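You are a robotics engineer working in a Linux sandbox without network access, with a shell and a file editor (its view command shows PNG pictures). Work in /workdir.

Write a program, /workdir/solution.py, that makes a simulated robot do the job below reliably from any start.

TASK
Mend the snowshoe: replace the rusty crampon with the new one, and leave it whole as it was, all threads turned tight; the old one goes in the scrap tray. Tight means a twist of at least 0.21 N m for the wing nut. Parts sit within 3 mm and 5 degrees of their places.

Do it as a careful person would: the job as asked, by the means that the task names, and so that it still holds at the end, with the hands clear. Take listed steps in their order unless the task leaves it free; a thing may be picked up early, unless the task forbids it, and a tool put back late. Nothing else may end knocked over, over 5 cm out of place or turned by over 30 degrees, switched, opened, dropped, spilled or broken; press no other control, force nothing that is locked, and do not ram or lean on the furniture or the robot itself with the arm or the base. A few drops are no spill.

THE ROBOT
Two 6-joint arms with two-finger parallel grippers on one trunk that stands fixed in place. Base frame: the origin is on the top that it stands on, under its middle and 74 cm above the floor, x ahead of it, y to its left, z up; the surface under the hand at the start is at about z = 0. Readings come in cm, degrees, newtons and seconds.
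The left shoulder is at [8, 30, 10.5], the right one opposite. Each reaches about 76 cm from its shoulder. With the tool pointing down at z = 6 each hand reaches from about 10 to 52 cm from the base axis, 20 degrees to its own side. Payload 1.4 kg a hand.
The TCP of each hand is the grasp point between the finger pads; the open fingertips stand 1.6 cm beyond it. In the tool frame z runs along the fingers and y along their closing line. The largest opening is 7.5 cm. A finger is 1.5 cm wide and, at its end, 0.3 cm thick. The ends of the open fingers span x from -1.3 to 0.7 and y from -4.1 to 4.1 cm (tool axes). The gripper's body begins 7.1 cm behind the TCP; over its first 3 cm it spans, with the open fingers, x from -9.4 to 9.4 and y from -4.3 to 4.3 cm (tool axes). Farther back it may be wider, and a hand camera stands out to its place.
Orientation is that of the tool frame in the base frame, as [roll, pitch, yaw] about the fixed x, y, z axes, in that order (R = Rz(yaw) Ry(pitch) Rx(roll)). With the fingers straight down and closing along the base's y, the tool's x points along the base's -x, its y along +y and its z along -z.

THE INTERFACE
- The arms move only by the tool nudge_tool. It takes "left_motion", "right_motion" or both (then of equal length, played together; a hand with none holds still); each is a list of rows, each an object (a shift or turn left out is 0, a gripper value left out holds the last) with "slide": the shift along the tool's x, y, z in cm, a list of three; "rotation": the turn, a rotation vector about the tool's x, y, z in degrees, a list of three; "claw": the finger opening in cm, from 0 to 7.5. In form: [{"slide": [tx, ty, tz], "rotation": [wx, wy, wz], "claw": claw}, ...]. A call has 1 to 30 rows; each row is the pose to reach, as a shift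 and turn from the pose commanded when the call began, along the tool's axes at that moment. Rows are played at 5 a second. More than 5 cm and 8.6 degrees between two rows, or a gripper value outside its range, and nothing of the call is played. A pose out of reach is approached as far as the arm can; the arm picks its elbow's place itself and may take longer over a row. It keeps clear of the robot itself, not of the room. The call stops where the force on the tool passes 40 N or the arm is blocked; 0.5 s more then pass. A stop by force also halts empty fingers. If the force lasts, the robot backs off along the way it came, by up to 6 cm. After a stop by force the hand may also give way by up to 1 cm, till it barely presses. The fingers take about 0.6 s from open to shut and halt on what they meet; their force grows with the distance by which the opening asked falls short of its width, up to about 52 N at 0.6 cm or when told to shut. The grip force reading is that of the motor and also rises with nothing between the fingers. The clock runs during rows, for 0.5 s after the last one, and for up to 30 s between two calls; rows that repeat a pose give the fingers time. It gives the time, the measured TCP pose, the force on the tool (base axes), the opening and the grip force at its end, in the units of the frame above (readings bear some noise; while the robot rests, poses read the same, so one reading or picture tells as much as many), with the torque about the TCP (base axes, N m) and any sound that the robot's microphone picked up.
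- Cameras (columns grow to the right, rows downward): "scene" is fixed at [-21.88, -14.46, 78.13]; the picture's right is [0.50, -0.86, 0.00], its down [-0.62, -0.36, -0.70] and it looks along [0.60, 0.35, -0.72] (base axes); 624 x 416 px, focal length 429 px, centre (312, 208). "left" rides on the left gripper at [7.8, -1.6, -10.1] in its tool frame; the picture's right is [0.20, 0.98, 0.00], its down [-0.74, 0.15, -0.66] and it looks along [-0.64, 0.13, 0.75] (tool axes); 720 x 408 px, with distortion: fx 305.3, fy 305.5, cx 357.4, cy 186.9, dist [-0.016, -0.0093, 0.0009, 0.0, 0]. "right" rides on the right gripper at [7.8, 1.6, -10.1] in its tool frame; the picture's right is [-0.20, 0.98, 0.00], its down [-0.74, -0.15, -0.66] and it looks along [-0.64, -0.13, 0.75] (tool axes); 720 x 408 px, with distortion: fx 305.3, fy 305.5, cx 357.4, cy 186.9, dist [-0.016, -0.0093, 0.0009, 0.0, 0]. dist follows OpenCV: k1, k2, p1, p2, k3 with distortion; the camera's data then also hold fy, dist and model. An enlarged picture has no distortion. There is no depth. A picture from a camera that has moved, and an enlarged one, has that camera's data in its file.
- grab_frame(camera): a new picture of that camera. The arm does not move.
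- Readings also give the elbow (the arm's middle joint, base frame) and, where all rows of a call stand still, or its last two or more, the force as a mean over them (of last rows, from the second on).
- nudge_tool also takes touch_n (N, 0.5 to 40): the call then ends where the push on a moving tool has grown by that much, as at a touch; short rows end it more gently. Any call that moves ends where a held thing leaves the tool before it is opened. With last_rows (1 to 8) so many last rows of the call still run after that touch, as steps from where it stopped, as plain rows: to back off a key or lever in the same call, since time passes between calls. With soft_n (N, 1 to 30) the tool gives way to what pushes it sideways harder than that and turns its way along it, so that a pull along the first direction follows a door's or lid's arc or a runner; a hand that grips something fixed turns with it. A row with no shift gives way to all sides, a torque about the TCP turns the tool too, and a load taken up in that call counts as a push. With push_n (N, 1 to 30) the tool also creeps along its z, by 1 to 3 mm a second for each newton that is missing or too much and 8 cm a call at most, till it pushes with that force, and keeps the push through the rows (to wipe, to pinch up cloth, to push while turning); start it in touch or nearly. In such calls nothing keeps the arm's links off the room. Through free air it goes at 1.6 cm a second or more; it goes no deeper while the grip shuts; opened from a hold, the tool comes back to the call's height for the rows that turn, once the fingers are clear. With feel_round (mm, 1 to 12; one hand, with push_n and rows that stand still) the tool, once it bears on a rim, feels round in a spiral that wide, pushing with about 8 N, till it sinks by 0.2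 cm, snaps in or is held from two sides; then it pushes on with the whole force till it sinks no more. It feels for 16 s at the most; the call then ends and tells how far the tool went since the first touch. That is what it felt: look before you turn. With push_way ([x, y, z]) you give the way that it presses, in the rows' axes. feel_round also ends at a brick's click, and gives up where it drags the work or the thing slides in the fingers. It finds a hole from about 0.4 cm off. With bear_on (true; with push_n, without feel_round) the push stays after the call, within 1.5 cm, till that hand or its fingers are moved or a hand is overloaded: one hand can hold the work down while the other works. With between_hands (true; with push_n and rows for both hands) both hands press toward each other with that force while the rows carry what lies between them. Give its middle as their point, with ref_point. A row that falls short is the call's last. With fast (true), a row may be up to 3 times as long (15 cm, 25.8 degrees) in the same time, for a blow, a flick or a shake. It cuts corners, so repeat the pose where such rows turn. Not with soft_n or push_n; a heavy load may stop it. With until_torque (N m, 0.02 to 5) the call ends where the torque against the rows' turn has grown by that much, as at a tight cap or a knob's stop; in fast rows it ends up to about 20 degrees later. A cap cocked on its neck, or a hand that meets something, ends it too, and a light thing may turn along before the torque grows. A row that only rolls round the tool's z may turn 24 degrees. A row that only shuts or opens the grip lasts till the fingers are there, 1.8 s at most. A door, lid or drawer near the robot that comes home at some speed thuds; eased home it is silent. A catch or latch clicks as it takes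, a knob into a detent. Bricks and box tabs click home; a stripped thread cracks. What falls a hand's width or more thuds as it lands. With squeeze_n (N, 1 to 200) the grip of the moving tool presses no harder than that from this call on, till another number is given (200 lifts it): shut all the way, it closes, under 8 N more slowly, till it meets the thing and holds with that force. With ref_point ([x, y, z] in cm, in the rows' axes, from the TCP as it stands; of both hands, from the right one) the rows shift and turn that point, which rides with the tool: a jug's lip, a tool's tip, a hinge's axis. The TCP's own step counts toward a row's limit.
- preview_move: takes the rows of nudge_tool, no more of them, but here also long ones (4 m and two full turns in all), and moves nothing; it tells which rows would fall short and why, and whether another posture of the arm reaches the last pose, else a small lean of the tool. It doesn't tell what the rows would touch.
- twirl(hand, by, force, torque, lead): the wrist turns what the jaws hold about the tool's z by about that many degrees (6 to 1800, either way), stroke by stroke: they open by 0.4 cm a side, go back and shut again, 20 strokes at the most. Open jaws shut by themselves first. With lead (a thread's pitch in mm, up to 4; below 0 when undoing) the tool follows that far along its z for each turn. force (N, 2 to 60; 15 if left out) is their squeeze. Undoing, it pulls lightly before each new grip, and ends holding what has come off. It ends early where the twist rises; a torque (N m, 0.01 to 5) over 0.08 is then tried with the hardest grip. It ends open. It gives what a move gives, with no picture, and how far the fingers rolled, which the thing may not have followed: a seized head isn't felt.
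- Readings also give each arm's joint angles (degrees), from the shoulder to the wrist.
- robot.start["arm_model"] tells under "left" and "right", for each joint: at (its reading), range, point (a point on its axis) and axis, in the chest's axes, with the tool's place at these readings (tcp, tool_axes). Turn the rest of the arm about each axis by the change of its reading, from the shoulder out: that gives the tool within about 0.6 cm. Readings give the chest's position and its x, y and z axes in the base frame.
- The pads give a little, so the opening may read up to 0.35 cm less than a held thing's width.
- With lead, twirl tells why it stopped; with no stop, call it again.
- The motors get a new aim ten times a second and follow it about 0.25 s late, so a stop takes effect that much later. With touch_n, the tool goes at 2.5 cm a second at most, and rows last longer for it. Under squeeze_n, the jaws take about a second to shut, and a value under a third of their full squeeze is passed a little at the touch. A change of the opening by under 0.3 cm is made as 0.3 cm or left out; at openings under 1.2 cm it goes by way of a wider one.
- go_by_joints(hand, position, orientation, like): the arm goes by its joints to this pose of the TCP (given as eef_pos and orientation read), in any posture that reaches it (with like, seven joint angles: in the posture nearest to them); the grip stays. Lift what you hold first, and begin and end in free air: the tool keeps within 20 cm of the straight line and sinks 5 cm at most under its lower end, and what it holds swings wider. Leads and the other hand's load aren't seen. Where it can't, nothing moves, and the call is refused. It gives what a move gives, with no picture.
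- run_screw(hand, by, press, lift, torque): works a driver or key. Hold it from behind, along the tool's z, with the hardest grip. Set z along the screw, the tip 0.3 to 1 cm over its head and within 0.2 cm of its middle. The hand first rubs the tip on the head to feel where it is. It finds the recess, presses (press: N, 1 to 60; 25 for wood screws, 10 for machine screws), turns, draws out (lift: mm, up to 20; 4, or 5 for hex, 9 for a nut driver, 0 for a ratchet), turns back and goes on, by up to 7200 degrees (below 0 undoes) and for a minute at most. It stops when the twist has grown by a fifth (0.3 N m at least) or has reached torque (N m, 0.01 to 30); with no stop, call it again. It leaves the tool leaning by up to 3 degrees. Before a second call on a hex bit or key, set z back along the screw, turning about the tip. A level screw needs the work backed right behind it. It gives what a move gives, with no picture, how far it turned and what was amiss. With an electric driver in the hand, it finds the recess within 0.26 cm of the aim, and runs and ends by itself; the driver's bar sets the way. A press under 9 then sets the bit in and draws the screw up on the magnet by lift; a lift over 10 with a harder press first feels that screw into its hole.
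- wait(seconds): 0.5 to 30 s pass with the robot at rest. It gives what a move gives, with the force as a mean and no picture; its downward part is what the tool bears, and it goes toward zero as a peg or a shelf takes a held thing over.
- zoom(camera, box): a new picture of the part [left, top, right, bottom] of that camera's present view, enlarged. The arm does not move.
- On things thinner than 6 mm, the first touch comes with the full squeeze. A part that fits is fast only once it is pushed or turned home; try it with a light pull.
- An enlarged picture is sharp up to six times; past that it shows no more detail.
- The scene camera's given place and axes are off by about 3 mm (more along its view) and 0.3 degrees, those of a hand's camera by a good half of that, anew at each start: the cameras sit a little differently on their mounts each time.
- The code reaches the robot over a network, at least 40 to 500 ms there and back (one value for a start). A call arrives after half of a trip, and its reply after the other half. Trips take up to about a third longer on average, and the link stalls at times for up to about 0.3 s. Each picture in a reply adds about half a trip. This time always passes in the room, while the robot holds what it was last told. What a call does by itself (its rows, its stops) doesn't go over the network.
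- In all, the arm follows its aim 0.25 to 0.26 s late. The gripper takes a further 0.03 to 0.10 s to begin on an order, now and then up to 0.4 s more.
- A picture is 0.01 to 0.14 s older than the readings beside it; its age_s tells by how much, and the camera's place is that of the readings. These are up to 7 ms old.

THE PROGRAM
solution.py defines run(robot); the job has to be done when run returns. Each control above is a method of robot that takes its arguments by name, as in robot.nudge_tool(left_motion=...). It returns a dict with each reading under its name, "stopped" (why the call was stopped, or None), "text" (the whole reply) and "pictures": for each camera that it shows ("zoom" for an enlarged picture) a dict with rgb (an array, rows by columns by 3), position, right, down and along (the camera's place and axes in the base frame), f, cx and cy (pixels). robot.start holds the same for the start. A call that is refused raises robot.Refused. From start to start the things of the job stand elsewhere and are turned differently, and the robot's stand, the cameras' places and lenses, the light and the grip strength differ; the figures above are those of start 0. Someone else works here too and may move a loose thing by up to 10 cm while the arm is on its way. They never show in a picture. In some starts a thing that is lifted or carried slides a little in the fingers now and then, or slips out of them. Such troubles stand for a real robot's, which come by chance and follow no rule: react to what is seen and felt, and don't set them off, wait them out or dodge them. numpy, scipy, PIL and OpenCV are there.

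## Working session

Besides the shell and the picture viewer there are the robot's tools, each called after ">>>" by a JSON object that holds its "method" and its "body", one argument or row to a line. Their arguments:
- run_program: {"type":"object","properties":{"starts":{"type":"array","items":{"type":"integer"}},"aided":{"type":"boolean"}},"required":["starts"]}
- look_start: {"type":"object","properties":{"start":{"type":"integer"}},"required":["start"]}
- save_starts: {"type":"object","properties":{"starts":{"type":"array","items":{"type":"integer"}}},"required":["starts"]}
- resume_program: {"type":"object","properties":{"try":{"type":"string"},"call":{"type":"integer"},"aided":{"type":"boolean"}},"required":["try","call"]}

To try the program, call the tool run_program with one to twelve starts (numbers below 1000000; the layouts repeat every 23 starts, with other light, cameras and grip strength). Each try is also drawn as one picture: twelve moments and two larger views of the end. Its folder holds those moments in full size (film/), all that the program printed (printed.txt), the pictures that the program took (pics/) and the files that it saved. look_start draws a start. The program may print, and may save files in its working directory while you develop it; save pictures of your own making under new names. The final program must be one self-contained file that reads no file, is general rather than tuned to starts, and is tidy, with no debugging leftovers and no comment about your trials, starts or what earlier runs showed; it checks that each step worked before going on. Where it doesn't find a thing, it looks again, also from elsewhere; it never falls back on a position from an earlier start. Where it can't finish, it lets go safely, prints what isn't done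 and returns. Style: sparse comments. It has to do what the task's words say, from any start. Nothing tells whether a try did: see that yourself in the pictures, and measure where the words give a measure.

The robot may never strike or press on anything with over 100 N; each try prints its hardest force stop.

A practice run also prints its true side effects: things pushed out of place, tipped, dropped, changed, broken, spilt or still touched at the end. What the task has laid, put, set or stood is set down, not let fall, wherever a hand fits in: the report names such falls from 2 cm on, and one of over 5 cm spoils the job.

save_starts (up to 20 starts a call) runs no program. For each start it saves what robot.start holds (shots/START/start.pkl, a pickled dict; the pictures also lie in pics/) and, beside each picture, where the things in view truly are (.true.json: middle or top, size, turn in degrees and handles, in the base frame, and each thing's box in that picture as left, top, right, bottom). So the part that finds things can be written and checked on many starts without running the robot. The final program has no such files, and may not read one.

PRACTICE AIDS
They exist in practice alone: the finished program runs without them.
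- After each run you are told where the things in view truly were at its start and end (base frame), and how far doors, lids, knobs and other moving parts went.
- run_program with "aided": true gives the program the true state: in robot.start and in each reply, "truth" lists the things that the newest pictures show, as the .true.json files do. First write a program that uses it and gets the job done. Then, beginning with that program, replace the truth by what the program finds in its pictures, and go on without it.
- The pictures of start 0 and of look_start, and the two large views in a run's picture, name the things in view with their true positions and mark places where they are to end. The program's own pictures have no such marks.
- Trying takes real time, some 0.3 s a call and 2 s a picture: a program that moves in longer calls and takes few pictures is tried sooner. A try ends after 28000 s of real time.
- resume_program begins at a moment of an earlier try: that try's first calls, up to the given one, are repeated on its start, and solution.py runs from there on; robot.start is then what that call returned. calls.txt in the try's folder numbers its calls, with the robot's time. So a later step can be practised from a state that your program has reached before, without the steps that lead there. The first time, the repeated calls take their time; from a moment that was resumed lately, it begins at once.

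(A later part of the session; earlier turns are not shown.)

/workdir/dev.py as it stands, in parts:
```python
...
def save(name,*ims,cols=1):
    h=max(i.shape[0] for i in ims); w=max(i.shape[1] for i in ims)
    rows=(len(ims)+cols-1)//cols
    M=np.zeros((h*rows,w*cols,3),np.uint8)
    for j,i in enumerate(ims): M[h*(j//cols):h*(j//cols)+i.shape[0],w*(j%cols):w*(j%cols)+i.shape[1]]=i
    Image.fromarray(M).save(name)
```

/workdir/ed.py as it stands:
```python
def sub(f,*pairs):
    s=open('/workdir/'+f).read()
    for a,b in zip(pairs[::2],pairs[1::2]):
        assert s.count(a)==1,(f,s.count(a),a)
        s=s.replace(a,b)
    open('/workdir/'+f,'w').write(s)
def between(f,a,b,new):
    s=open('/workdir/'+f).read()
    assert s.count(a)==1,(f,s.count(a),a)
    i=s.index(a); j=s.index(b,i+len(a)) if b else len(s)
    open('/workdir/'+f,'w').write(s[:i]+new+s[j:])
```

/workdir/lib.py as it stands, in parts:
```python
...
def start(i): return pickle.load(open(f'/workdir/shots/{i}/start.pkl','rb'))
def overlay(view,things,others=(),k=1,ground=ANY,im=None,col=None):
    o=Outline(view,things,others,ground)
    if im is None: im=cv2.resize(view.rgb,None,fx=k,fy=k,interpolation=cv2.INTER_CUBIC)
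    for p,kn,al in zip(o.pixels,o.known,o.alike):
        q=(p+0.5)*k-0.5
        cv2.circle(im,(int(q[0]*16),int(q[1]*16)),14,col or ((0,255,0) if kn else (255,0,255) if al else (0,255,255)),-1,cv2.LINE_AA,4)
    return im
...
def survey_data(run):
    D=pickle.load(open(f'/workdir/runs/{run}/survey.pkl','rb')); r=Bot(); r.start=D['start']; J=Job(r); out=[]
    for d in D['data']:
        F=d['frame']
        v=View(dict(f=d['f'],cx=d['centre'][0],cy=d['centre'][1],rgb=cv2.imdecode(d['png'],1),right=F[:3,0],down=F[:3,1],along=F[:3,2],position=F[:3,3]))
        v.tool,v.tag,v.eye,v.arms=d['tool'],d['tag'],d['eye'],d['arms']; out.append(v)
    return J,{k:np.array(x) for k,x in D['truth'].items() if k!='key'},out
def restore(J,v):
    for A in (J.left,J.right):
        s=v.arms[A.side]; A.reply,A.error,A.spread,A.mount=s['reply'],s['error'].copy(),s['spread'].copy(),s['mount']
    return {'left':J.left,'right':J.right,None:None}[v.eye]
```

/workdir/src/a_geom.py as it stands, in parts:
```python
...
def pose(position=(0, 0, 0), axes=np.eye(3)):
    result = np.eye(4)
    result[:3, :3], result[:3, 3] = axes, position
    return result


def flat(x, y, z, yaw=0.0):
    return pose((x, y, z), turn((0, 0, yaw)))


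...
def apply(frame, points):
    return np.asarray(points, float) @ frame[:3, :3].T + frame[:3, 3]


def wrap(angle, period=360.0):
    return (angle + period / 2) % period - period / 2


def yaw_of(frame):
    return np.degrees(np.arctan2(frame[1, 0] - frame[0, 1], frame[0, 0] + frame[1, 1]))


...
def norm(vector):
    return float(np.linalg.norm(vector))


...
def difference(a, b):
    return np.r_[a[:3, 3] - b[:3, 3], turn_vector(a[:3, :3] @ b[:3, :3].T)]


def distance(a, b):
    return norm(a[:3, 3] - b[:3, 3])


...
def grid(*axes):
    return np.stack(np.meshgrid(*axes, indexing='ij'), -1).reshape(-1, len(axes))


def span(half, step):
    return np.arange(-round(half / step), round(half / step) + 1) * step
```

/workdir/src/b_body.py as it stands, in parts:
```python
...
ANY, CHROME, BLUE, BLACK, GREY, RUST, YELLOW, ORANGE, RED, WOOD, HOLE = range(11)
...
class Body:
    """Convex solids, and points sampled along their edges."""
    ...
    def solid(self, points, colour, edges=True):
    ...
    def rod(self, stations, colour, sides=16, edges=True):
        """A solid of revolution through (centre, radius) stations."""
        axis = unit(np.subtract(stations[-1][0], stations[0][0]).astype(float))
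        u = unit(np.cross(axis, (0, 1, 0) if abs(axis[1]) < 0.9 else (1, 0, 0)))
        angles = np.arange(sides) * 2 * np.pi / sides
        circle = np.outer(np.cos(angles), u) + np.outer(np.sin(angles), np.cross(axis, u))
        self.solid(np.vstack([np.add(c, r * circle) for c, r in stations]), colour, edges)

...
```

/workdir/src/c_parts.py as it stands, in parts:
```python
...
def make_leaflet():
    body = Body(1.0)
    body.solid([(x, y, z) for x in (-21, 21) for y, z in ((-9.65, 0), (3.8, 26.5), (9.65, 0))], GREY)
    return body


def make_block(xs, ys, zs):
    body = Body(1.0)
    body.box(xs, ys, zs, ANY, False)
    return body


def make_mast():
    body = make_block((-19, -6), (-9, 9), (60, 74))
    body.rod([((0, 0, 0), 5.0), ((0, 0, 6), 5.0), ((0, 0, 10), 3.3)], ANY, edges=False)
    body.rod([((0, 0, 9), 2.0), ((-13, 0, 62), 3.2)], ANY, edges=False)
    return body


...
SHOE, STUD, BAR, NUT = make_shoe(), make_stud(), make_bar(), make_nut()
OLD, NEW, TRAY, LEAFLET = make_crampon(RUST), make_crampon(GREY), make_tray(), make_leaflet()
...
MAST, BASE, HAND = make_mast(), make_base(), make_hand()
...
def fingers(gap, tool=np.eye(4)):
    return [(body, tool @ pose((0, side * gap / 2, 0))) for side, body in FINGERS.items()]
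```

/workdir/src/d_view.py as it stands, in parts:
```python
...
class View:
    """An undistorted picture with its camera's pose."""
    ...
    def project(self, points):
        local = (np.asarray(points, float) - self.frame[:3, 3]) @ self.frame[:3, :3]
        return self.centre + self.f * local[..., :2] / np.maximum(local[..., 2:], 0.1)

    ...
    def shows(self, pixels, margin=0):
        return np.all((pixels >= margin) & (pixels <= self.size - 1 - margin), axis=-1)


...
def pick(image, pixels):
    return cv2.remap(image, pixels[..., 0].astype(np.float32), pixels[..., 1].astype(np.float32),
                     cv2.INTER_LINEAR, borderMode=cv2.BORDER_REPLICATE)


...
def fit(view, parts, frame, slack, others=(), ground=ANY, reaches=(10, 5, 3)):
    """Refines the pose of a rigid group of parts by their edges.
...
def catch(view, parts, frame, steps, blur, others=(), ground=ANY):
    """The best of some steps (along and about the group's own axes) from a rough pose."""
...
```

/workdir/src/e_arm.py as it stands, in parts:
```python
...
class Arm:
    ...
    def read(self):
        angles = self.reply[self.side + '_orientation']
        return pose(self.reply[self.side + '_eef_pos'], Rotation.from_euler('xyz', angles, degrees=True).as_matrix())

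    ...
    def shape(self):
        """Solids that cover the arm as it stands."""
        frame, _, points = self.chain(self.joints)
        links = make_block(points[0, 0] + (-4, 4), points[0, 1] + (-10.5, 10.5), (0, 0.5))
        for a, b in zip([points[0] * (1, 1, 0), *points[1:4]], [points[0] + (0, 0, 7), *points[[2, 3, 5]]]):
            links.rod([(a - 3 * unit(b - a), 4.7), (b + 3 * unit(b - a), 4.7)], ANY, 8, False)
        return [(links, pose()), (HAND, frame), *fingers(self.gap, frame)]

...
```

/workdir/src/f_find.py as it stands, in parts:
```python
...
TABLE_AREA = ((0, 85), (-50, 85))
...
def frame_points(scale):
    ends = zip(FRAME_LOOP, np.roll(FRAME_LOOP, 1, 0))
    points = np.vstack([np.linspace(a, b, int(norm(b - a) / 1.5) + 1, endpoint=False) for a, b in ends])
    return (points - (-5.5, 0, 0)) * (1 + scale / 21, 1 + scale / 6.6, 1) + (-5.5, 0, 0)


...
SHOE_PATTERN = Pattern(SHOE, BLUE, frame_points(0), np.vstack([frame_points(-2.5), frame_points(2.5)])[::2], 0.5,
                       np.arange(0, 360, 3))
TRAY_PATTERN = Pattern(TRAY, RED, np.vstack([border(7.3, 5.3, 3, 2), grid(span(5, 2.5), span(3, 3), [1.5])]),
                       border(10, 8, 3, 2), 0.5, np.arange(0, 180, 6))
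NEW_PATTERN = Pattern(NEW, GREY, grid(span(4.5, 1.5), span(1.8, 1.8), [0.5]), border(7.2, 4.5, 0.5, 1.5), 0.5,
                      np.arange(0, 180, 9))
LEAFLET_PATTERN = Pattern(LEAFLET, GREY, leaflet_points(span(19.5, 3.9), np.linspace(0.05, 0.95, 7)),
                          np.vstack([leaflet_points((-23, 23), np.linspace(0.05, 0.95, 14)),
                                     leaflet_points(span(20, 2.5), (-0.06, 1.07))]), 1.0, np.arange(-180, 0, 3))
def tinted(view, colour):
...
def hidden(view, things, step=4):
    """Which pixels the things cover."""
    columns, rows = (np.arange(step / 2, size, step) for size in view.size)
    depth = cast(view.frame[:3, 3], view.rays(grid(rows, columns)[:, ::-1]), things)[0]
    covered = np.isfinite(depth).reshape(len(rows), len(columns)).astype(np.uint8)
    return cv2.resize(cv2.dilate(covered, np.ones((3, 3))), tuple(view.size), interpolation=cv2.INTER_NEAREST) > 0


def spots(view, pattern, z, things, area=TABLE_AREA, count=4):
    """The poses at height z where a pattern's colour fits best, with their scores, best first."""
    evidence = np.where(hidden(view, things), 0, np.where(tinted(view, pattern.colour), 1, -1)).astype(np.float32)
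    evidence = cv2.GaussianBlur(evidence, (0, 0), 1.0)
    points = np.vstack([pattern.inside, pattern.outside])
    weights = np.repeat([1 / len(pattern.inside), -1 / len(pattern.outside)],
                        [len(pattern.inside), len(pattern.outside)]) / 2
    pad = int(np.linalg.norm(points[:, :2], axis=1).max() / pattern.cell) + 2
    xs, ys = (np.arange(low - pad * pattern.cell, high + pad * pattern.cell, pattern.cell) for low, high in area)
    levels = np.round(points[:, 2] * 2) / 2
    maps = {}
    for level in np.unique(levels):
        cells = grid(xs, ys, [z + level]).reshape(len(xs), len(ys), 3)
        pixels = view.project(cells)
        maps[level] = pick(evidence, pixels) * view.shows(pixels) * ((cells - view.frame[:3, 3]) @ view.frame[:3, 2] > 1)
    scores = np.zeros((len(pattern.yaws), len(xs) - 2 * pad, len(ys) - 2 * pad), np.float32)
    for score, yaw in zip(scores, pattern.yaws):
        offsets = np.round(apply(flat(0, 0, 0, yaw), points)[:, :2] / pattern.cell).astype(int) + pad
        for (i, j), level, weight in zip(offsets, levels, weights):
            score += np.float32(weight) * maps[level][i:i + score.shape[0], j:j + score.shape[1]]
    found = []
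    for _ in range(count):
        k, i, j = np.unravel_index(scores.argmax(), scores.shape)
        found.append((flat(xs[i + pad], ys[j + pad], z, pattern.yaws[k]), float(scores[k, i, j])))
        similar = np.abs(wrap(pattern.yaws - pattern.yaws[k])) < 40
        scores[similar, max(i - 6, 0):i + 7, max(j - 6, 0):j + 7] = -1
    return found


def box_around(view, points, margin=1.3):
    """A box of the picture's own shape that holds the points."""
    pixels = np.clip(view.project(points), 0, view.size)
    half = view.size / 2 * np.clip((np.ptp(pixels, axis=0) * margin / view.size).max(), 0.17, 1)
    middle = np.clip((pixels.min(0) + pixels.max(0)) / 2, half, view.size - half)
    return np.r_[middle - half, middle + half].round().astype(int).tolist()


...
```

View /workdir/v/a.png

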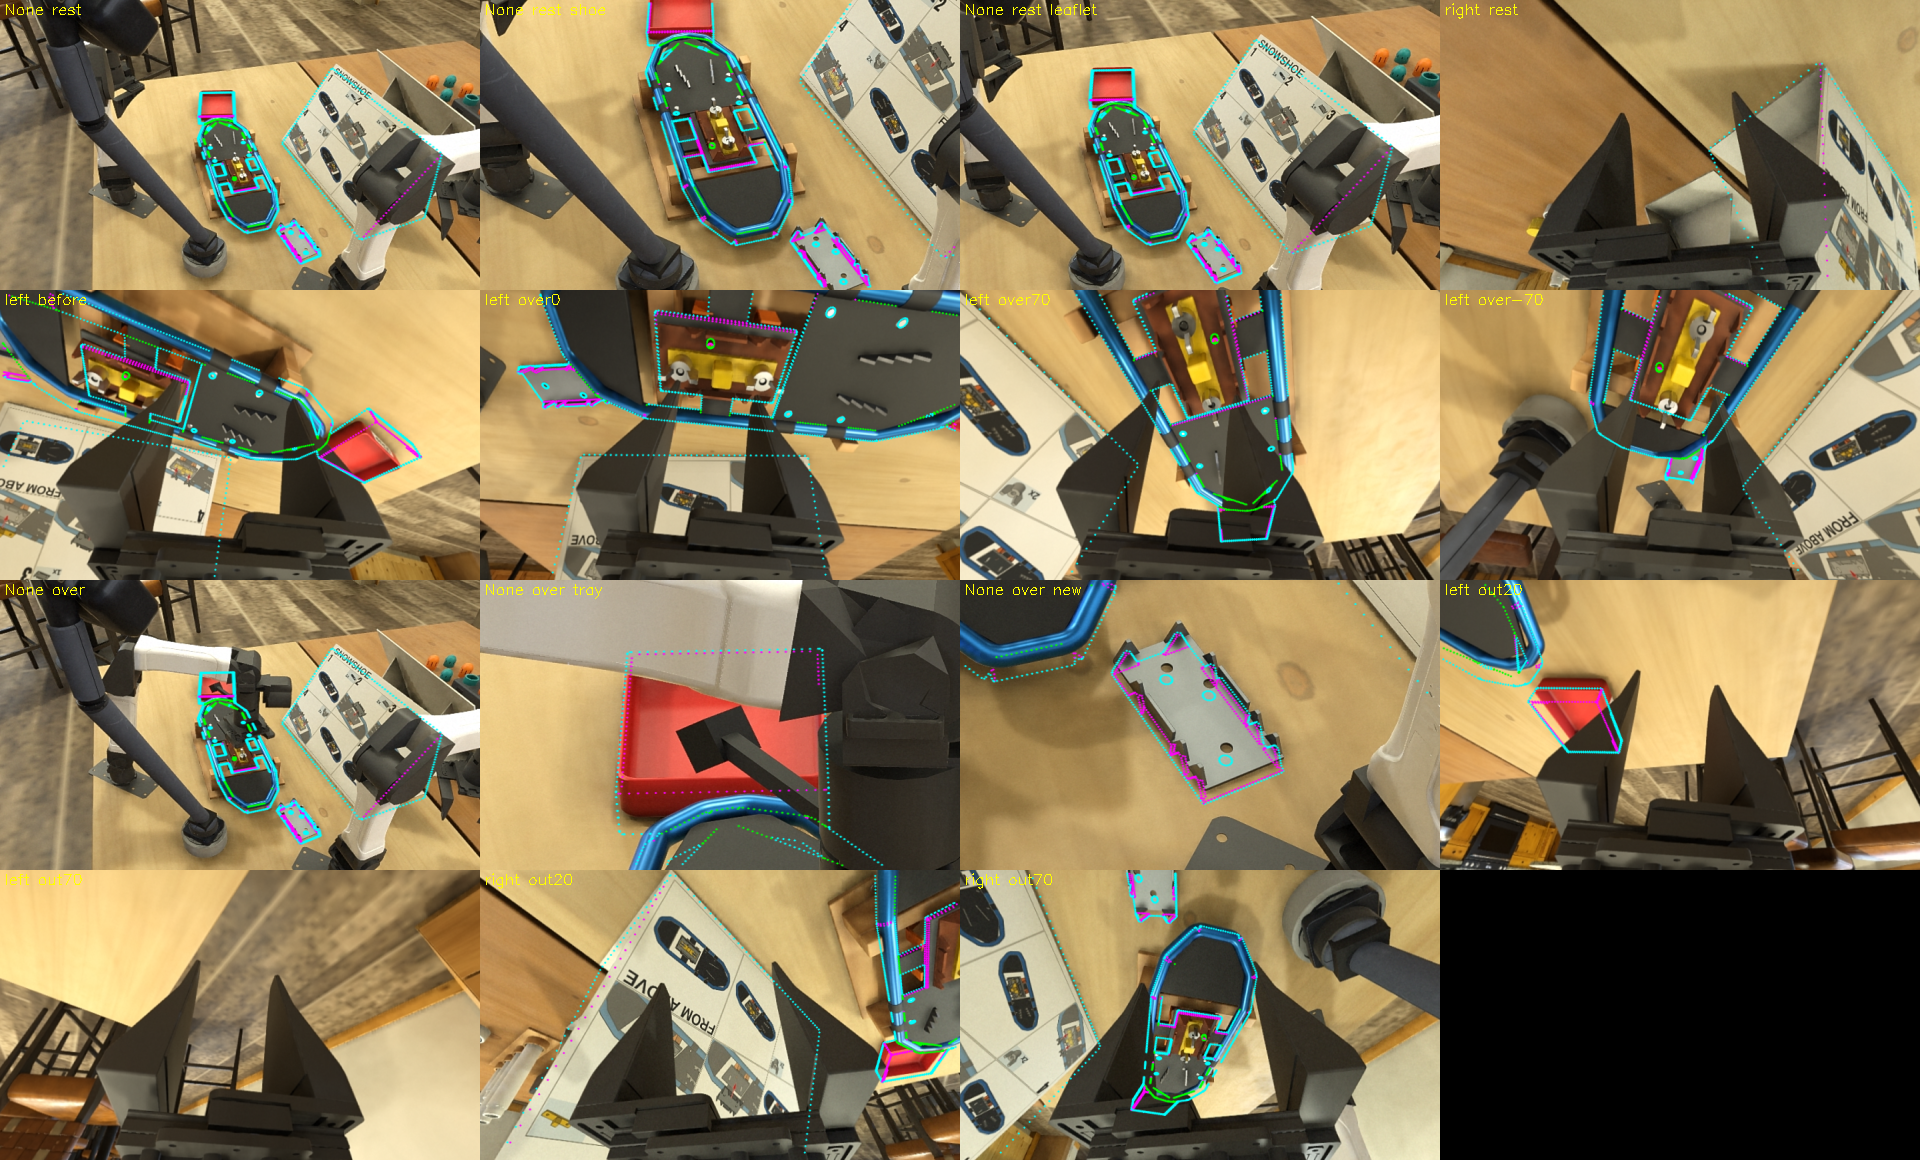

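```bash
cd /workdir && python3 - <<'E'
from ed import *
s=open('src/f_find.py').read()
a=s.index('def spots('); b=s.index('def box_around(')
s=s[:a]+'''def spots(views, pattern, z, things, area=TABLE_AREA, count=4):
    """The poses at height z where a pattern's colour fits the views best, with their scores, best first."""
    points = np.vstack([pattern.inside, pattern.outside])
    sizes = np.array([len(pattern.inside), len(pattern.outside)])
    weights = np.repeat((0.5, -0.5) / sizes, sizes).astype(np.float32)
    pad = int(np.linalg.norm(points[:, :2], axis=1).max() / pattern.cell) + 2
    xs, ys = (np.arange(low - pad * pattern.cell, high + pad * pattern.cell, pattern.cell) for low, high in area)
    levels, level_of = np.unique(np.round(points[:, 2] * 2) / 2, return_inverse=True)
    cells = grid(z + levels, xs, ys)[:, [1, 2, 0]].reshape(-1, len(ys), 3)
    votes = np.zeros((*cells.shape[:2], 2), np.float32)
    for view in views:
        free = ~hidden(view, things + view.arms)
        evidence = np.dstack([free * np.where(tinted(view, pattern.colour), 1, -1), free]).astype(np.float32)
        pixels = view.project(cells)
        in_sight = view.shows(pixels) & ((cells - view.frame[:3, 3]) @ view.frame[:3, 2] > 1)
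        votes += pick(cv2.GaussianBlur(evidence, (0, 0), 1.0), pixels) * in_sight[..., None]
    maps = (votes[..., 0] / np.maximum(votes[..., 1], 1)).reshape(len(levels), len(xs), len(ys))
    scores = np.zeros((len(pattern.yaws), len(xs) - 2 * pad, len(ys) - 2 * pad), np.float32)
    for score, yaw in zip(scores, pattern.yaws):
        offsets = np.round(apply(flat(0, 0, 0, yaw), points)[:, :2] / pattern.cell).astype(int) + pad
        for (i, j), level, weight in zip(offsets, level_of, weights):
            score += weight * maps[level, i:i + score.shape[0], j:j + score.shape[1]]
    found = []
    for _ in range(count):
        k, i, j = np.unravel_index(scores.argmax(), scores.shape)
        found.append((flat(xs[i + pad], ys[j + pad], z, pattern.yaws[k]), float(scores[k, i, j])))
        similar = np.abs(wrap(pattern.yaws - pattern.yaws[k])) < 40
        scores[similar, max(i - 6, 0):i + 7, max(j - 6, 0):j + 7] = -1
    return found


'''+s[b:]
open('src/f_find.py','w').write(s)
E
cat >> lib.py <<'E'
def prepared(run):
    J,T,vs=survey_data(run)
    v0=View(J.robot.start['pictures']['scene']); v0.arms=J.left.shape()+J.right.shape(); v0.tag,v0.eye='start',None
    V={'start':v0}
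    for v in vs:
        e=restore(J,v); v.state=v.arms
        v.arms=sum([fingers(A.gap,v.tool) if A is e else A.shape() for A in (J.left,J.right)],[])
        V[(v.eye[0]+' ' if v.eye else '')+v.tag]=v
    return J,T,V
E
cat > t13.py <<'E'
from lib import *
import sys
for run in sys.argv[1:]:
    J,T,V=prepared(run); S=T['shoe']
    out=run[-3:]+str(V['start'].frame[:3,3].round().astype(int).tolist())
    sc=[V[k] for k in ('start','rest','over')]; hand=[V[k] for k in ('l over0','l over70','l over-70')]
    base=[(MAST,pose())]
    for name,pat,z,per,views,things in (('shoe',SHOE_PATTERN,7.8,360,sc[:2],base),('leaflet',LEAFLET_PATTERN,0,360,sc+hand,base+[(SHOE,S)]),('tray',TRAY_PATTERN,0,180,sc+hand,base+[(SHOE,S),(LEAFLET,T['leaflet'])]),('new',NEW_PATTERN,0,180,sc+hand,base+[(SHOE,S),(LEAFLET,T['leaflet'])])):
        t0=time.time(); P=T[name]
        f=spots(views,pat,z,things)
        e=[(round(s,2),round(distance(F,P),1),round(wrap(yaw_of(F)-yaw_of(P),per))) for F,s in f]
        out+=f' | {name} {e[0]} {e[1][0]}'+('' if e[0][1]<3 else ' BAD'+str([k for k in range(4) if e[k][1]<3]))
    print(out)
E
time python3 t13.py $(cd runs; ls -d 020_*)
```

```text
115[-21, -13, 79] | shoe (0.16, 10.0, -168) 0.15 BAD[2] | leaflet (0.61, 0.3, -1) 0.54 | tray (0.56, 0.4, -4) 0.52 | new (0.99, 0.3, 0) 0.65
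116[-8, -37, 96] | shoe (0.88, 1.1, 0) 0.7 | leaflet (0.67, 1.3, 2) 0.51 | tray (0.7, 1.9, -8) 0.67 | new (0.97, 0.6, -8) 0.81
117[-53, -94, 123] | shoe (0.68, 1.0, 0) 0.5 | leaflet (0.79, 0.6, -1) 0.61 | tray (0.84, 0.9, 7) 0.64 | new (0.7, 0.3, -7) 0.65
118[-1, 16, 116] | shoe (0.85, 0.5, 0) 0.77 | leaflet (0.77, 1.1, 0) 0.49 | tray (0.93, 0.2, 3) 0.65 | new (0.99, 0.2, -6) 0.8
119[-28, -77, 104] | shoe (0.7, 0.7, 0) 0.52 | leaflet (0.74, 0.9, -2) 0.57 | tray (0.78, 1.2, 0) 0.63 | new (0.96, 0.4, 0) 0.61
120[0, 16, 118] | shoe (0.85, 0.5, 0) 0.78 | leaflet (0.73, 1.3, -4) 0.43 | tray (0.94, 0.1, 4) 0.65 | new (0.98, 0.7, 0) 0.59
121[-37, -31, 81] | shoe (0.9, 1.6, 0) 0.68 | leaflet (0.71, 1.8, -1) 0.53 | tray (0.87, 0.9, -2) 0.6 | new (0.97, 1.6, -1) 0.67
122[-17, 26, 93] | shoe (0.88, 0.7, 0) 0.72 | leaflet (0.8, 0.6, 0) 0.54 | tray (0.96, 0.3, 1) 0.79 | new (0.98, 0.5, 3) 0.88
123[-44, 24, 69] | shoe (0.63, 1.7, 0) 0.56 | leaflet (0.76, 1.3, 1) 0.56 | tray (0.89, 0.3, -5) 0.66 | new (0.73, 67.6, -50) 0.66 BAD[3]
124[-79, 12, 83] | shoe (0.75, 0.2, 0) 0.55 | leaflet (0.57, 1.4, 3) 0.51 | tray (0.66, 1.3, -5) 0.57 | new (0.98, 0.4, 7) 0.78
125[44, 80, 123] | shoe (0.83, 0.7, 0) 0.61 | leaflet (0.73, 0.5, -1) 0.46 | tray (0.96, 0.8, -2) 0.64 | new (0.81, 0.4, 4) 0.7
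126[-28, 123, 72] | shoe (0.53, 1.8, 0) 0.4 | leaflet (0.67, 1.5, -2) 0.54 | tray (0.93, 0.7, -1) 0.65 | new (0.95, 1.0, -3) 0.86
real	0m14.994s
user	0m17.815s
sys	0m0.316s
```

```bash
cd /workdir && cat > t14.py <<'E'
from lib import *
ims=[]
for run,col,tags in (('020_start115',BLUE,('rest','rest shoe')),('020_start123',GREY,('over','over new')),('020_start126',BLUE,('rest','rest shoe'))):
    J,T,V=prepared(run)
    for t in tags:
        v=V[t]; ims.append(cv2.resize(v.rgb,(540,360)))
    im=v.rgb.copy(); im[tinted(v,col)]=(255,0,255); ims.append(cv2.resize(im,(540,360)))
save('v/a.png',*ims,cols=3)
for run in sorted(glob.glob('runs/020_*')):
    J,T,V=prepared(run[5:]); v=V['rest']
    p=v.project(apply(T['shoe'],frame_points(0))); free=~hidden(v,v.arms+[(MAST,pose())])
    ok=pick(free.astype('f4'),p[None])[0]>.5
    l=pick(v.look,p[None])[0][ok]
    w=v.project(grid(np.arange(10,60,3),np.arange(-20,60,3),[0])); lw=pick(v.look,w[None])[0][pick(free.astype('f4'),w[None])[0]>.5]
    print(run[-3:],ok.mean().round(2),np.percentile(l,[25,50,75],axis=0).T.round(2).tolist() if 0 else np.percentile(l[:,0],[25,50,75]),np.median(l,0),'wood',np.median(lw,0))
E
python3 t14.py
```

```text
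115 0.15 [-0.86 -0.76 -0.65] [-0.76 -0.32  0.04] wood [0.13 0.38 0.17]
116 1.0 [-0.73 -0.55 -0.41] [-0.55 -0.24 -0.05] wood [0.1  0.3  0.18]
117 0.78 [-0.31 -0.22 -0.12] [-0.22 -0.09 -0.11] wood [0.16 0.4  0.15]
118 0.81 [-0.75 -0.65 -0.52] [-0.65 -0.28 -0.34] wood [0.19 0.41 0.1 ]
119 0.82 [-0.48 -0.34 -0.21] [-0.34 -0.19  0.06] wood [0.17 0.37 0.18]
120 0.84 [-0.63 -0.59 -0.51] [-0.59 -0.24 -0.08] wood [0.22 0.47 0.09]
121 1.0 [-0.54 -0.4  -0.14] [-0.4  -0.19  0.02] wood [0.14 0.36 0.16]
122 1.0 [-0.84 -0.75 -0.65] [-0.75 -0.28 -0.29] wood [ 0.16  0.38 -0.03]
123 0.71 [-0.25 -0.05  0.08] [-0.05  0.08 -0.28] wood [0.22 0.48 0.07]
124 0.89 [-0.7  -0.57 -0.38] [-0.57 -0.24  0.02] wood [0.09 0.34 0.1 ]
125 1.0 [-0.49 -0.36 -0.28] [-0.36 -0.2   0.01] wood [0.07 0.4  0.24]
126 0.49 [-0.03  0.09  0.16] [ 0.09  0.1  -0.24] wood [0.17 0.4  0.13]
```

View /workdir/v/a.png

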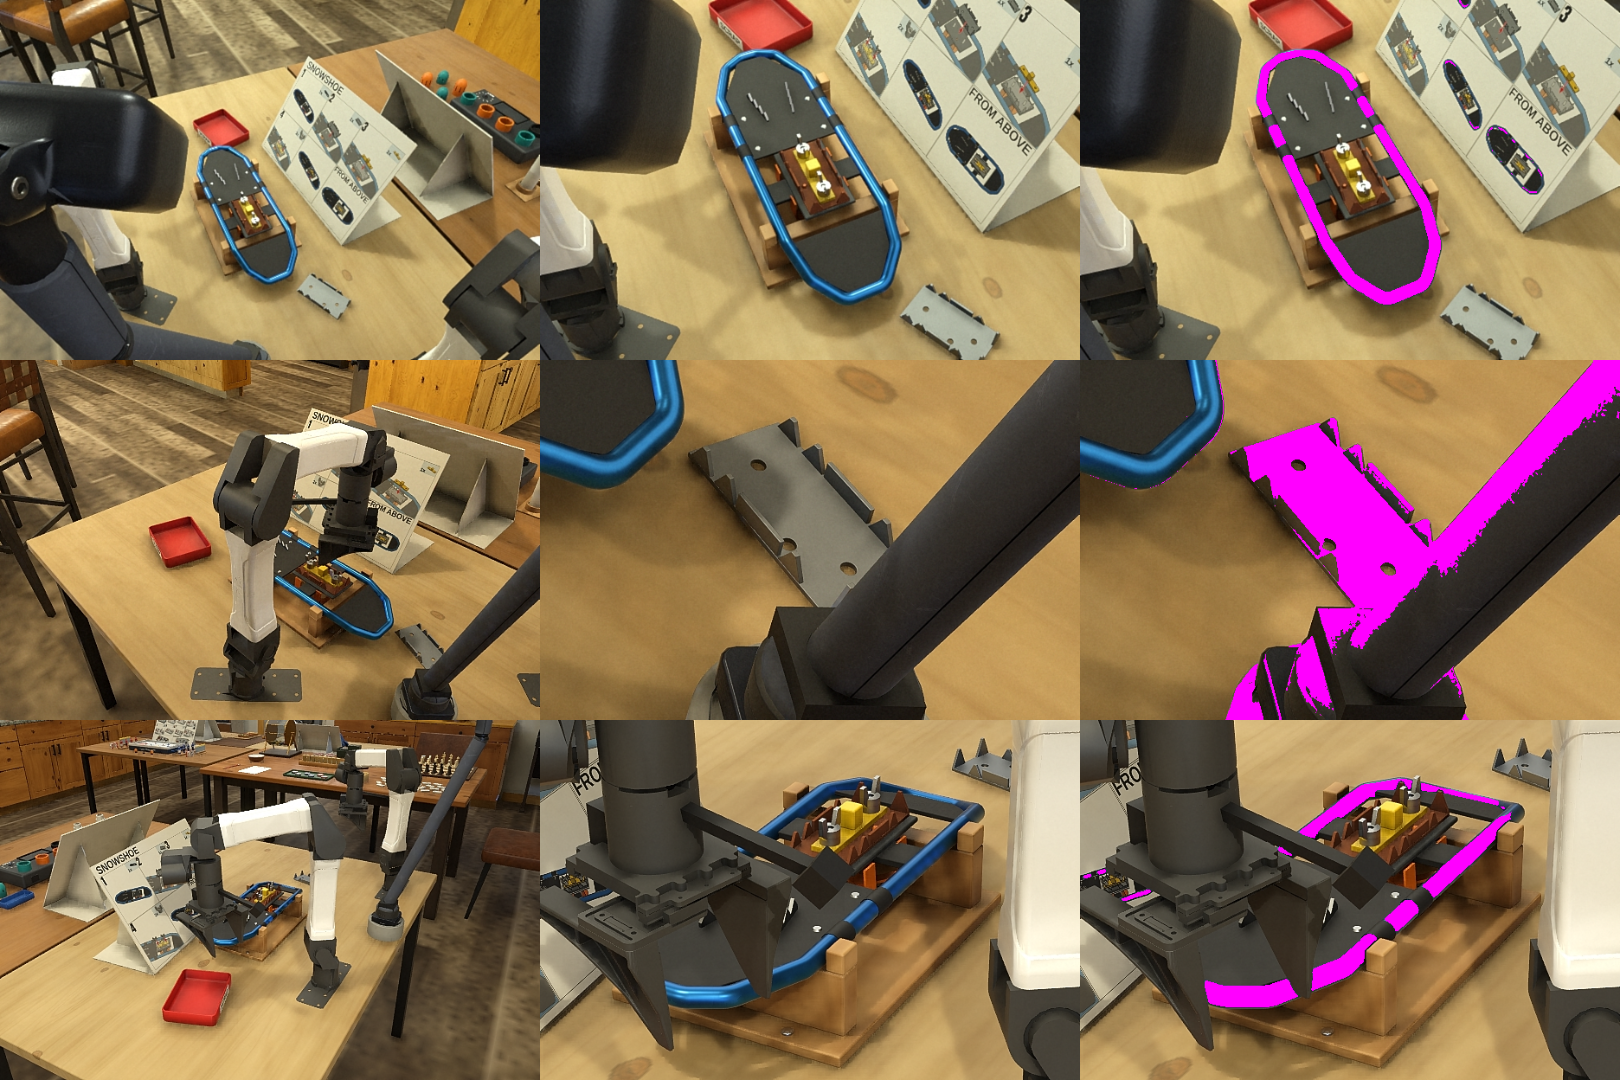

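```bash
cd /workdir && python3 - <<'E'
from ed import *
sub('src/c_parts.py','''    body = make_block((-19, -6), (-9, 9), (60, 74))
    body.rod([((0, 0, 0), 5.0)''','''    body = Body(1.0)
    body.rod([((0, 0, 0), 5.0)''')
sub('src/f_find.py','''        free = ~hidden(view, things + view.arms)
        evidence = np.dstack([free * np.where(tinted(view, pattern.colour), 1, -1), free]).astype(np.float32)
''','''        matching = tinted(view, pattern.colour)
        free = ~hidden(view, things + view.arms) | (matching & (pattern.colour != GREY))
        evidence = np.dstack([free * np.where(matching, 1, -1), free]).astype(np.float32)
''')
E
cat > t15.py <<'E'
from lib import *
import sys
def conf(view,body,guess,things,reach,angle):
    px=norm(guess[:3,3]-view.frame[:3,3])/view.f
    step=max(px*3,reach/10)
    steps=grid(span(reach,step),span(reach,step),[0],[0],[0],span(angle,3))
    guess=catch(view,[(body,pose())],guess,steps,max(step/px*.8,2.5),things,WOOD)
    return fit(view,[(body,pose())],guess,[1,1,.3,.4,.4,5],things,WOOD,(12,8,5,3))
for run in sys.argv[1:]:
    J,T,V=prepared(run); S=T['shoe']
    out=run[-3:]
    sc=[V[k] for k in ('start','rest','over')]; hand=[V[k] for k in ('l over0','l over70','l over-70')]
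    base=[(MAST,pose())]
    for name,pat,z,per,views,things,tag in (('shoe',SHOE_PATTERN,7.8,360,sc[:2],base,'rest shoe'),('leaflet',LEAFLET_PATTERN,0,360,sc+hand,base+[(SHOE,S)],'rest leaflet'),('tray',TRAY_PATTERN,0,180,sc+hand,base+[(SHOE,S),(LEAFLET,T['leaflet'])],'over tray'),('new',NEW_PATTERN,0,180,sc+hand,base+[(SHOE,S),(LEAFLET,T['leaflet'])],'over new')):
        P=T[name]; f=spots(views,pat,z,things,area=((0,70),(-40,75)))
        G,s=f[0]; v=V[tag]
        if abs(wrap(yaw_of(G)-yaw_of(P)))>90 and per==180: G=G@flat(0,0,0,180)
        r=conf(v,pat.body,G,things+v.arms,2,9); r2=conf(v,pat.body,G@flat(0,0,0,180),things+v.arms,2,9); r3=conf(v,pat.body,G@flat(5,4,0,40),things+v.arms,2,9)
        out+=f' | {name} {s:.2f} {distance(G,P):.1f} > {r.share:.2f} {distance(r.frame,P):.1f} {wrap(yaw_of(r.frame)-yaw_of(P)):4.1f} f{r2.share:.2f} x{r3.share:.2f}'
    print(out)
E
time python3 t15.py $(cd runs; ls -d 020_*)
```

```text
115 | shoe 0.89 0.3 > 0.83 0.3  0.4 f0.36 x0.09 | leaflet 0.77 0.3 > 0.46 0.7 -0.6 f0.45 x0.10 | tray 0.84 1.1 > 0.00 1.1 -4.0 f0.00 x0.00 | new 0.99 0.3 > 0.75 0.5  0.7 f0.64 x0.10
116 | shoe 0.89 1.1 > 0.79 0.6  0.7 f0.38 x0.08 | leaflet 0.67 1.3 > 0.48 1.0 -0.5 f0.40 x0.07 | tray 0.73 1.3 > 0.00 1.4 -1.8 f0.00 x0.00 | new 0.97 0.6 > 0.97 0.4 -0.2 f0.77 x0.11
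117 | shoe 0.73 1.0 > 0.78 0.8  0.1 f0.55 x0.11 | leaflet 0.79 0.6 > 0.48 1.0 -0.1 f0.39 x0.09 | tray 0.85 1.4 > 0.93 0.7 -0.3 f0.93 x0.05 | new 0.70 0.3 > 1.00 0.8  0.5 f1.00 x0.07
118 | shoe 0.87 0.5 > 0.78 0.4  0.4 f0.42 x0.07 | leaflet 0.77 1.1 > 0.63 0.3  0.4 f0.43 x0.09 | tray 0.93 0.2 > 0.64 1.6  0.7 f0.64 x0.05 | new 0.99 0.2 > 0.96 0.5  0.4 f0.82 x0.04
119 | shoe 0.76 0.7 > 0.73 0.3  0.3 f0.48 x0.11 | leaflet 0.74 0.9 > 0.41 1.5  1.6 f0.23 x0.08 | tray 0.81 0.5 > 0.92 0.6  0.7 f0.92 x0.13 | new 0.96 0.4 > 0.79 0.5 -0.0 f0.68 x0.15
120 | shoe 0.87 0.5 > 0.80 0.4  0.3 f0.44 x0.10 | leaflet 0.73 1.3 > 0.97 0.5  0.3 f0.42 x0.15 | tray 0.94 0.1 > 0.78 1.6  0.4 f0.78 x0.11 | new 0.98 0.7 > 0.90 0.5  0.2 f0.87 x0.05
121 | shoe 0.90 1.6 > 0.83 0.9  0.3 f0.34 x0.09 | leaflet 0.71 1.8 > 0.48 3.1 -3.7 f0.40 x0.18 | tray 0.87 0.9 > 0.57 1.6 -4.7 f0.57 x0.28 | new 0.97 1.6 > 0.80 1.0  0.3 f0.71 x0.16
122 | shoe 0.88 0.7 > 0.80 0.3  0.1 f0.38 x0.16 | leaflet 0.80 0.6 > 0.48 0.7 -0.8 f0.41 x0.10 | tray 0.96 0.3 > 0.79 0.9  0.1 f0.79 x0.11 | new 0.98 0.5 > 0.94 0.2  0.1 f0.70 x0.04
123 | shoe 0.67 1.7 > 0.86 0.8  0.1 f0.41 x0.11 | leaflet 0.76 1.3 > 0.49 1.4  1.0 f0.40 x0.09 | tray 0.89 0.3 > 0.54 2.9 -1.9 f0.54 x0.14 | new 0.62 61.4 > 0.00 61.4 -50.0 f0.00 x0.00
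124 | shoe 0.81 0.6 > 0.81 0.4 -0.1 f0.47 x0.12 | leaflet 0.58 1.4 > 0.54 0.6 -1.0 f0.39 x0.10 | tray 0.73 1.6 > 0.74 1.4 -0.8 f0.74 x0.30 | new 0.98 0.4 > 0.83 0.5  0.0 f0.63 x0.07
125 | shoe 0.84 0.7 > 0.73 0.8 -0.3 f0.40 x0.13 | leaflet 0.73 0.5 > 0.57 0.7 -0.8 f0.53 x0.06 | tray 0.95 0.8 > 0.56 0.9 -0.2 f0.56 x0.07 | new 0.81 0.4 > 0.98 0.8  1.0 f0.22 x0.21
126 | shoe 0.55 1.8 > 0.77 0.9  0.3 f0.24 x0.11 | leaflet 0.67 1.5 > 0.40 1.1 -0.2 f0.47 x0.10 | tray 0.93 0.7 > 0.70 2.5  0.7 f0.70 x0.15 | new 0.95 1.0 > 0.79 1.2  0.1 f0.72 x0.16
real	0m47.051s
user	0m51.468s
sys	0m0.645s
```

```bash
cd /workdir && cat > t16.py <<'E'
from lib import *
ims=[]
for run in (117,118,120,123,126,119):
    J,T,V=prepared(f'020_start{run}'); v=V['over tray']
    r=fit(v,[(TRAY,pose())],T['tray'],[1,1,.3,.4,.4,5],v.arms,WOOD,(12,8,5,3))
    print(run,r.share,difference(r.frame,T['tray']))
    ims.append(overlay(v,[(TRAY,r.frame)],v.arms,ground=WOOD))
save('v/a.png',*ims,cols=3)
E
python3 t16.py
```

```text
117 0.8085969480219354 [ 0.65 -0.12  0.05 -0.03 -0.26 -0.31]
118 0.6798191809582904 [ 0.57  0.5  -1.43 -1.62  1.17  0.26]
120 0.8558298097780458 [ 0.18  0.92 -1.34 -1.21  0.94  0.28]
123 0.3160086058847161 [ 0.57  0.04  0.18  0.2  -0.08  0.57]
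126 0.6802270008424486 [ 1.67 -1.49 -1.03  0.83 -0.2   0.83]
119 0.5831583333761655 [ 0.42  0.55  0.07 -0.1   0.16  0.61]
```

View /workdir/v/a.png

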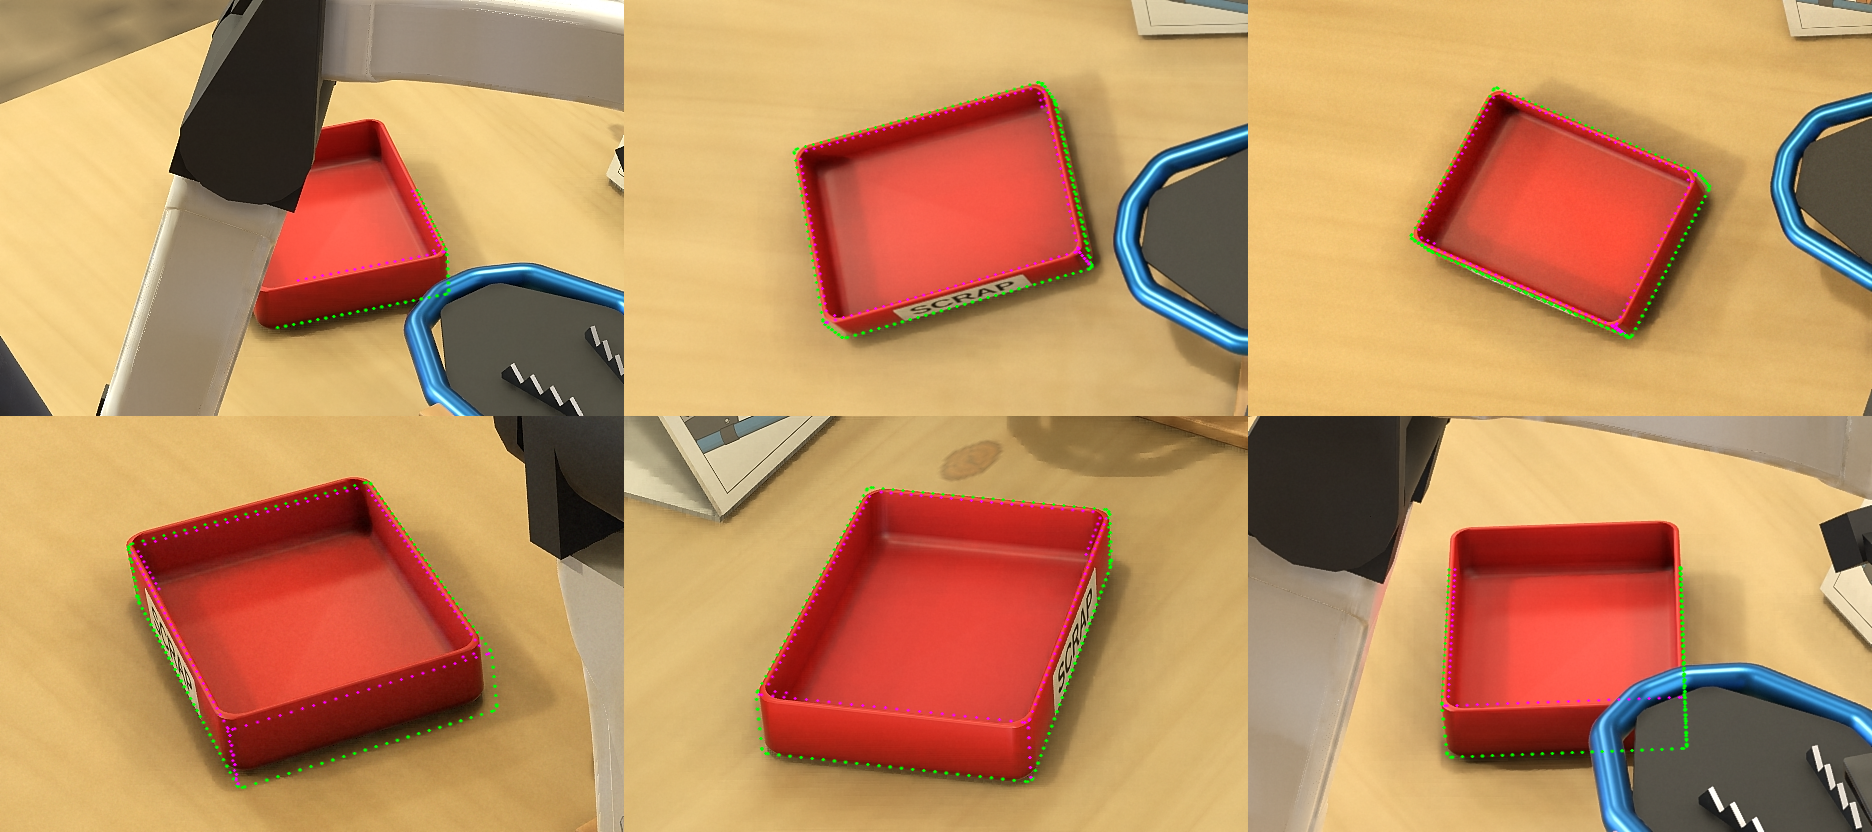

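```bash
cd /workdir && cat > t17.py <<'E'
from lib import *
def tray(hx,hy,h,r=0.9,b=0.0):
    body=Body(0.4)
    def outline(inset):
        a=np.radians([0,30,60,90])
        return np.vstack([(np.array([hx-r,hy-r])+(r-inset)*np.c_[np.cos(a),np.sin(a)])[::k]*s for s,k in (((1,1),1),((-1,1),-1),((-1,-1),1),((1,-1),-1))])
    o,i=outline(0),outline(.25)
    body.solid([(*p,z) for p in o for z in (b,.4)],RED,False)
    for k in range(16):
        body.solid([(*p,z) for p in (o[k-1],o[k],i[k-1],i[k]) for z in (b,h)],RED)
    return body
D=[]
for run in range(115,127):
    J,T,V=prepared(f'020_start{run}'); D.append((run,V['over tray'],T))
for par in ((8,6,3.2),(7.9,5.9,3.2),(7.9,5.9,3.1),(8,6,3.2,.9,.15),(7.9,5.9,3.2,.9,.15),(7.95,5.95,3.2,.9,.1)):
    B=tray(*par); sh=[];dz=[]
    for run,v,T in D[2:]:
        oth=v.arms+[(SHOE,T['shoe'])]
        g=catch(v,[(B,pose())],T['tray'],grid(span(1.5,.15),span(1.5,.15),[0],[0],[0],[0]),2.5,oth,WOOD)
        r=fit(v,[(B,pose())],g,[1,1,3,.4,.4,5],oth,WOOD,(8,5,3,3))
        sh.append(r.share); dz.append((r.frame[:3,3]-T['tray'][:3,3])@v.frame[:3,2]/distance(v.frame,T['tray'])*100)
    print(par,np.round(sh,2),np.round(dz,1),round(np.mean(sh),3))
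E
python3 t17.py
```

```text
(8, 6, 3.2) [0.97 0.77 0.94 0.86 0.35 0.76 0.87 0.9  0.78 0.83] [0.2 1.5 0.4 1.7 1.  0.3 0.5 1.6 1.  1.7] 0.803
(7.9, 5.9, 3.2) [0.96 0.77 0.86 0.85 0.45 0.76 0.82 0.84 0.8  0.78] [ 0.1  0.4  0.2  0.4  0.8 -0.5  2.9  0.8 -0.2  0.3] 0.789
(7.9, 5.9, 3.1) [0.97 0.75 0.87 0.86 0.78 0.87 0.82 0.92 0.84 0.87] [ 0.4 -0.1  0.4  0.2  1.1 -0.8  3.   0.5 -0.4  0.2] 0.855
(8, 6, 3.2, 0.9, 0.15) [1.   0.74 0.94 0.88 0.8  0.79 0.89 0.95 0.81 0.88] [0.4 1.1 0.4 1.5 1.  0.4 1.1 1.4 0.8 1.5] 0.868
(7.9, 5.9, 3.2, 0.9, 0.15) [0.97 0.72 0.87 0.86 0.78 0.9  0.83 0.96 0.83 0.88] [ 0.3 -0.1  0.3  0.2  0.9 -0.7  2.9  0.4 -0.4  0.1] 0.858
(7.95, 5.95, 3.2, 0.9, 0.1) [1.   0.73 0.91 0.87 0.38 0.89 0.88 0.93 0.84 0.87] [ 0.3  0.6  0.4  0.9  1.  -0.5  0.7  1.   0.3  0.9] 0.829
```

```bash
cd /workdir && cat > t18.py <<'E'
from lib import *
import sys
for run in sys.argv[1:]:
    J,T,V=prepared(run); S=T['shoe']; P=T['leaflet']; out=run[-3:]
    for keys in (('rest',),('start','rest'),('l over0','l over70','l over-70'),('l before',),('rest','l over0','l over70','l over-70')):
        f=spots([V[k] for k in keys],LEAFLET_PATTERN,0,[(MAST,pose()),(SHOE,S)],area=((25,75),(-35,60)))
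        e=[(round(s,2),round(distance(F,P),1),round(wrap(yaw_of(F)-yaw_of(P)))) for F,s in f]
        out+=f' | {e[0]}'
    print(out)
E
python3 t18.py $(cd runs; ls -d 020_*)
```

```text
115 | (0.78, 1.2, 5) | (0.78, 1.2, 5) | (0.38, 0.3, -4) | (0.26, 21.2, -4) | (0.79, 0.3, -1)
116 | (0.69, 1.3, 2) | (0.69, 1.3, 2) | (0.34, 1.3, 2) | (0.26, 11.1, -55) | (0.67, 0.4, 2)
117 | (0.75, 1.5, 2) | (0.77, 1.5, 2) | (0.33, 1.7, 5) | (0.35, 14.9, -64) | (0.82, 0.6, -1)
118 | (0.78, 1.9, 0) | (0.78, 1.9, 0) | (0.44, 1.2, -3) | (0.25, 11.5, -69) | (0.77, 1.1, 0)
119 | (0.65, 0.9, -2) | (0.65, 0.9, -2) | (0.27, 9.6, 1) | (0.4, 21.4, -59) | (0.78, 0.9, -2)
120 | (0.75, 1.3, -1) | (0.74, 1.3, -1) | (0.38, 1.6, 2) | (0.22, 11.1, -67) | (0.73, 1.3, -4)
121 | (0.71, 1.8, -1) | (0.7, 1.8, -1) | (0.34, 1.3, -1) | (0.2, 14.5, 65) | (0.72, 1.8, -1)
122 | (0.78, 1.0, 3) | (0.78, 1.0, 3) | (0.34, 1.3, 3) | (0.28, 20.1, 18) | (0.83, 0.6, 0)
123 | (0.79, 1.3, 1) | (0.75, 1.3, 1) | (0.3, 7.2, -8) | (0.21, 25.4, -2) | (0.78, 1.3, 1)
124 | (0.45, 1.4, 3) | (0.46, 1.4, 3) | (0.4, 1.4, 0) | (0.29, 23.6, 12) | (0.57, 1.4, 3)
125 | (0.74, 0.5, -1) | (0.71, 0.5, -1) | (0.42, 0.5, 2) | (0.26, 21.5, 5) | (0.76, 0.5, -1)
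126 | (0.51, 12.4, -8) | (0.51, 12.4, -8) | (0.27, 17.7, -11) | (0.28, 10.1, -68) | (0.54, 10.4, -8)
```

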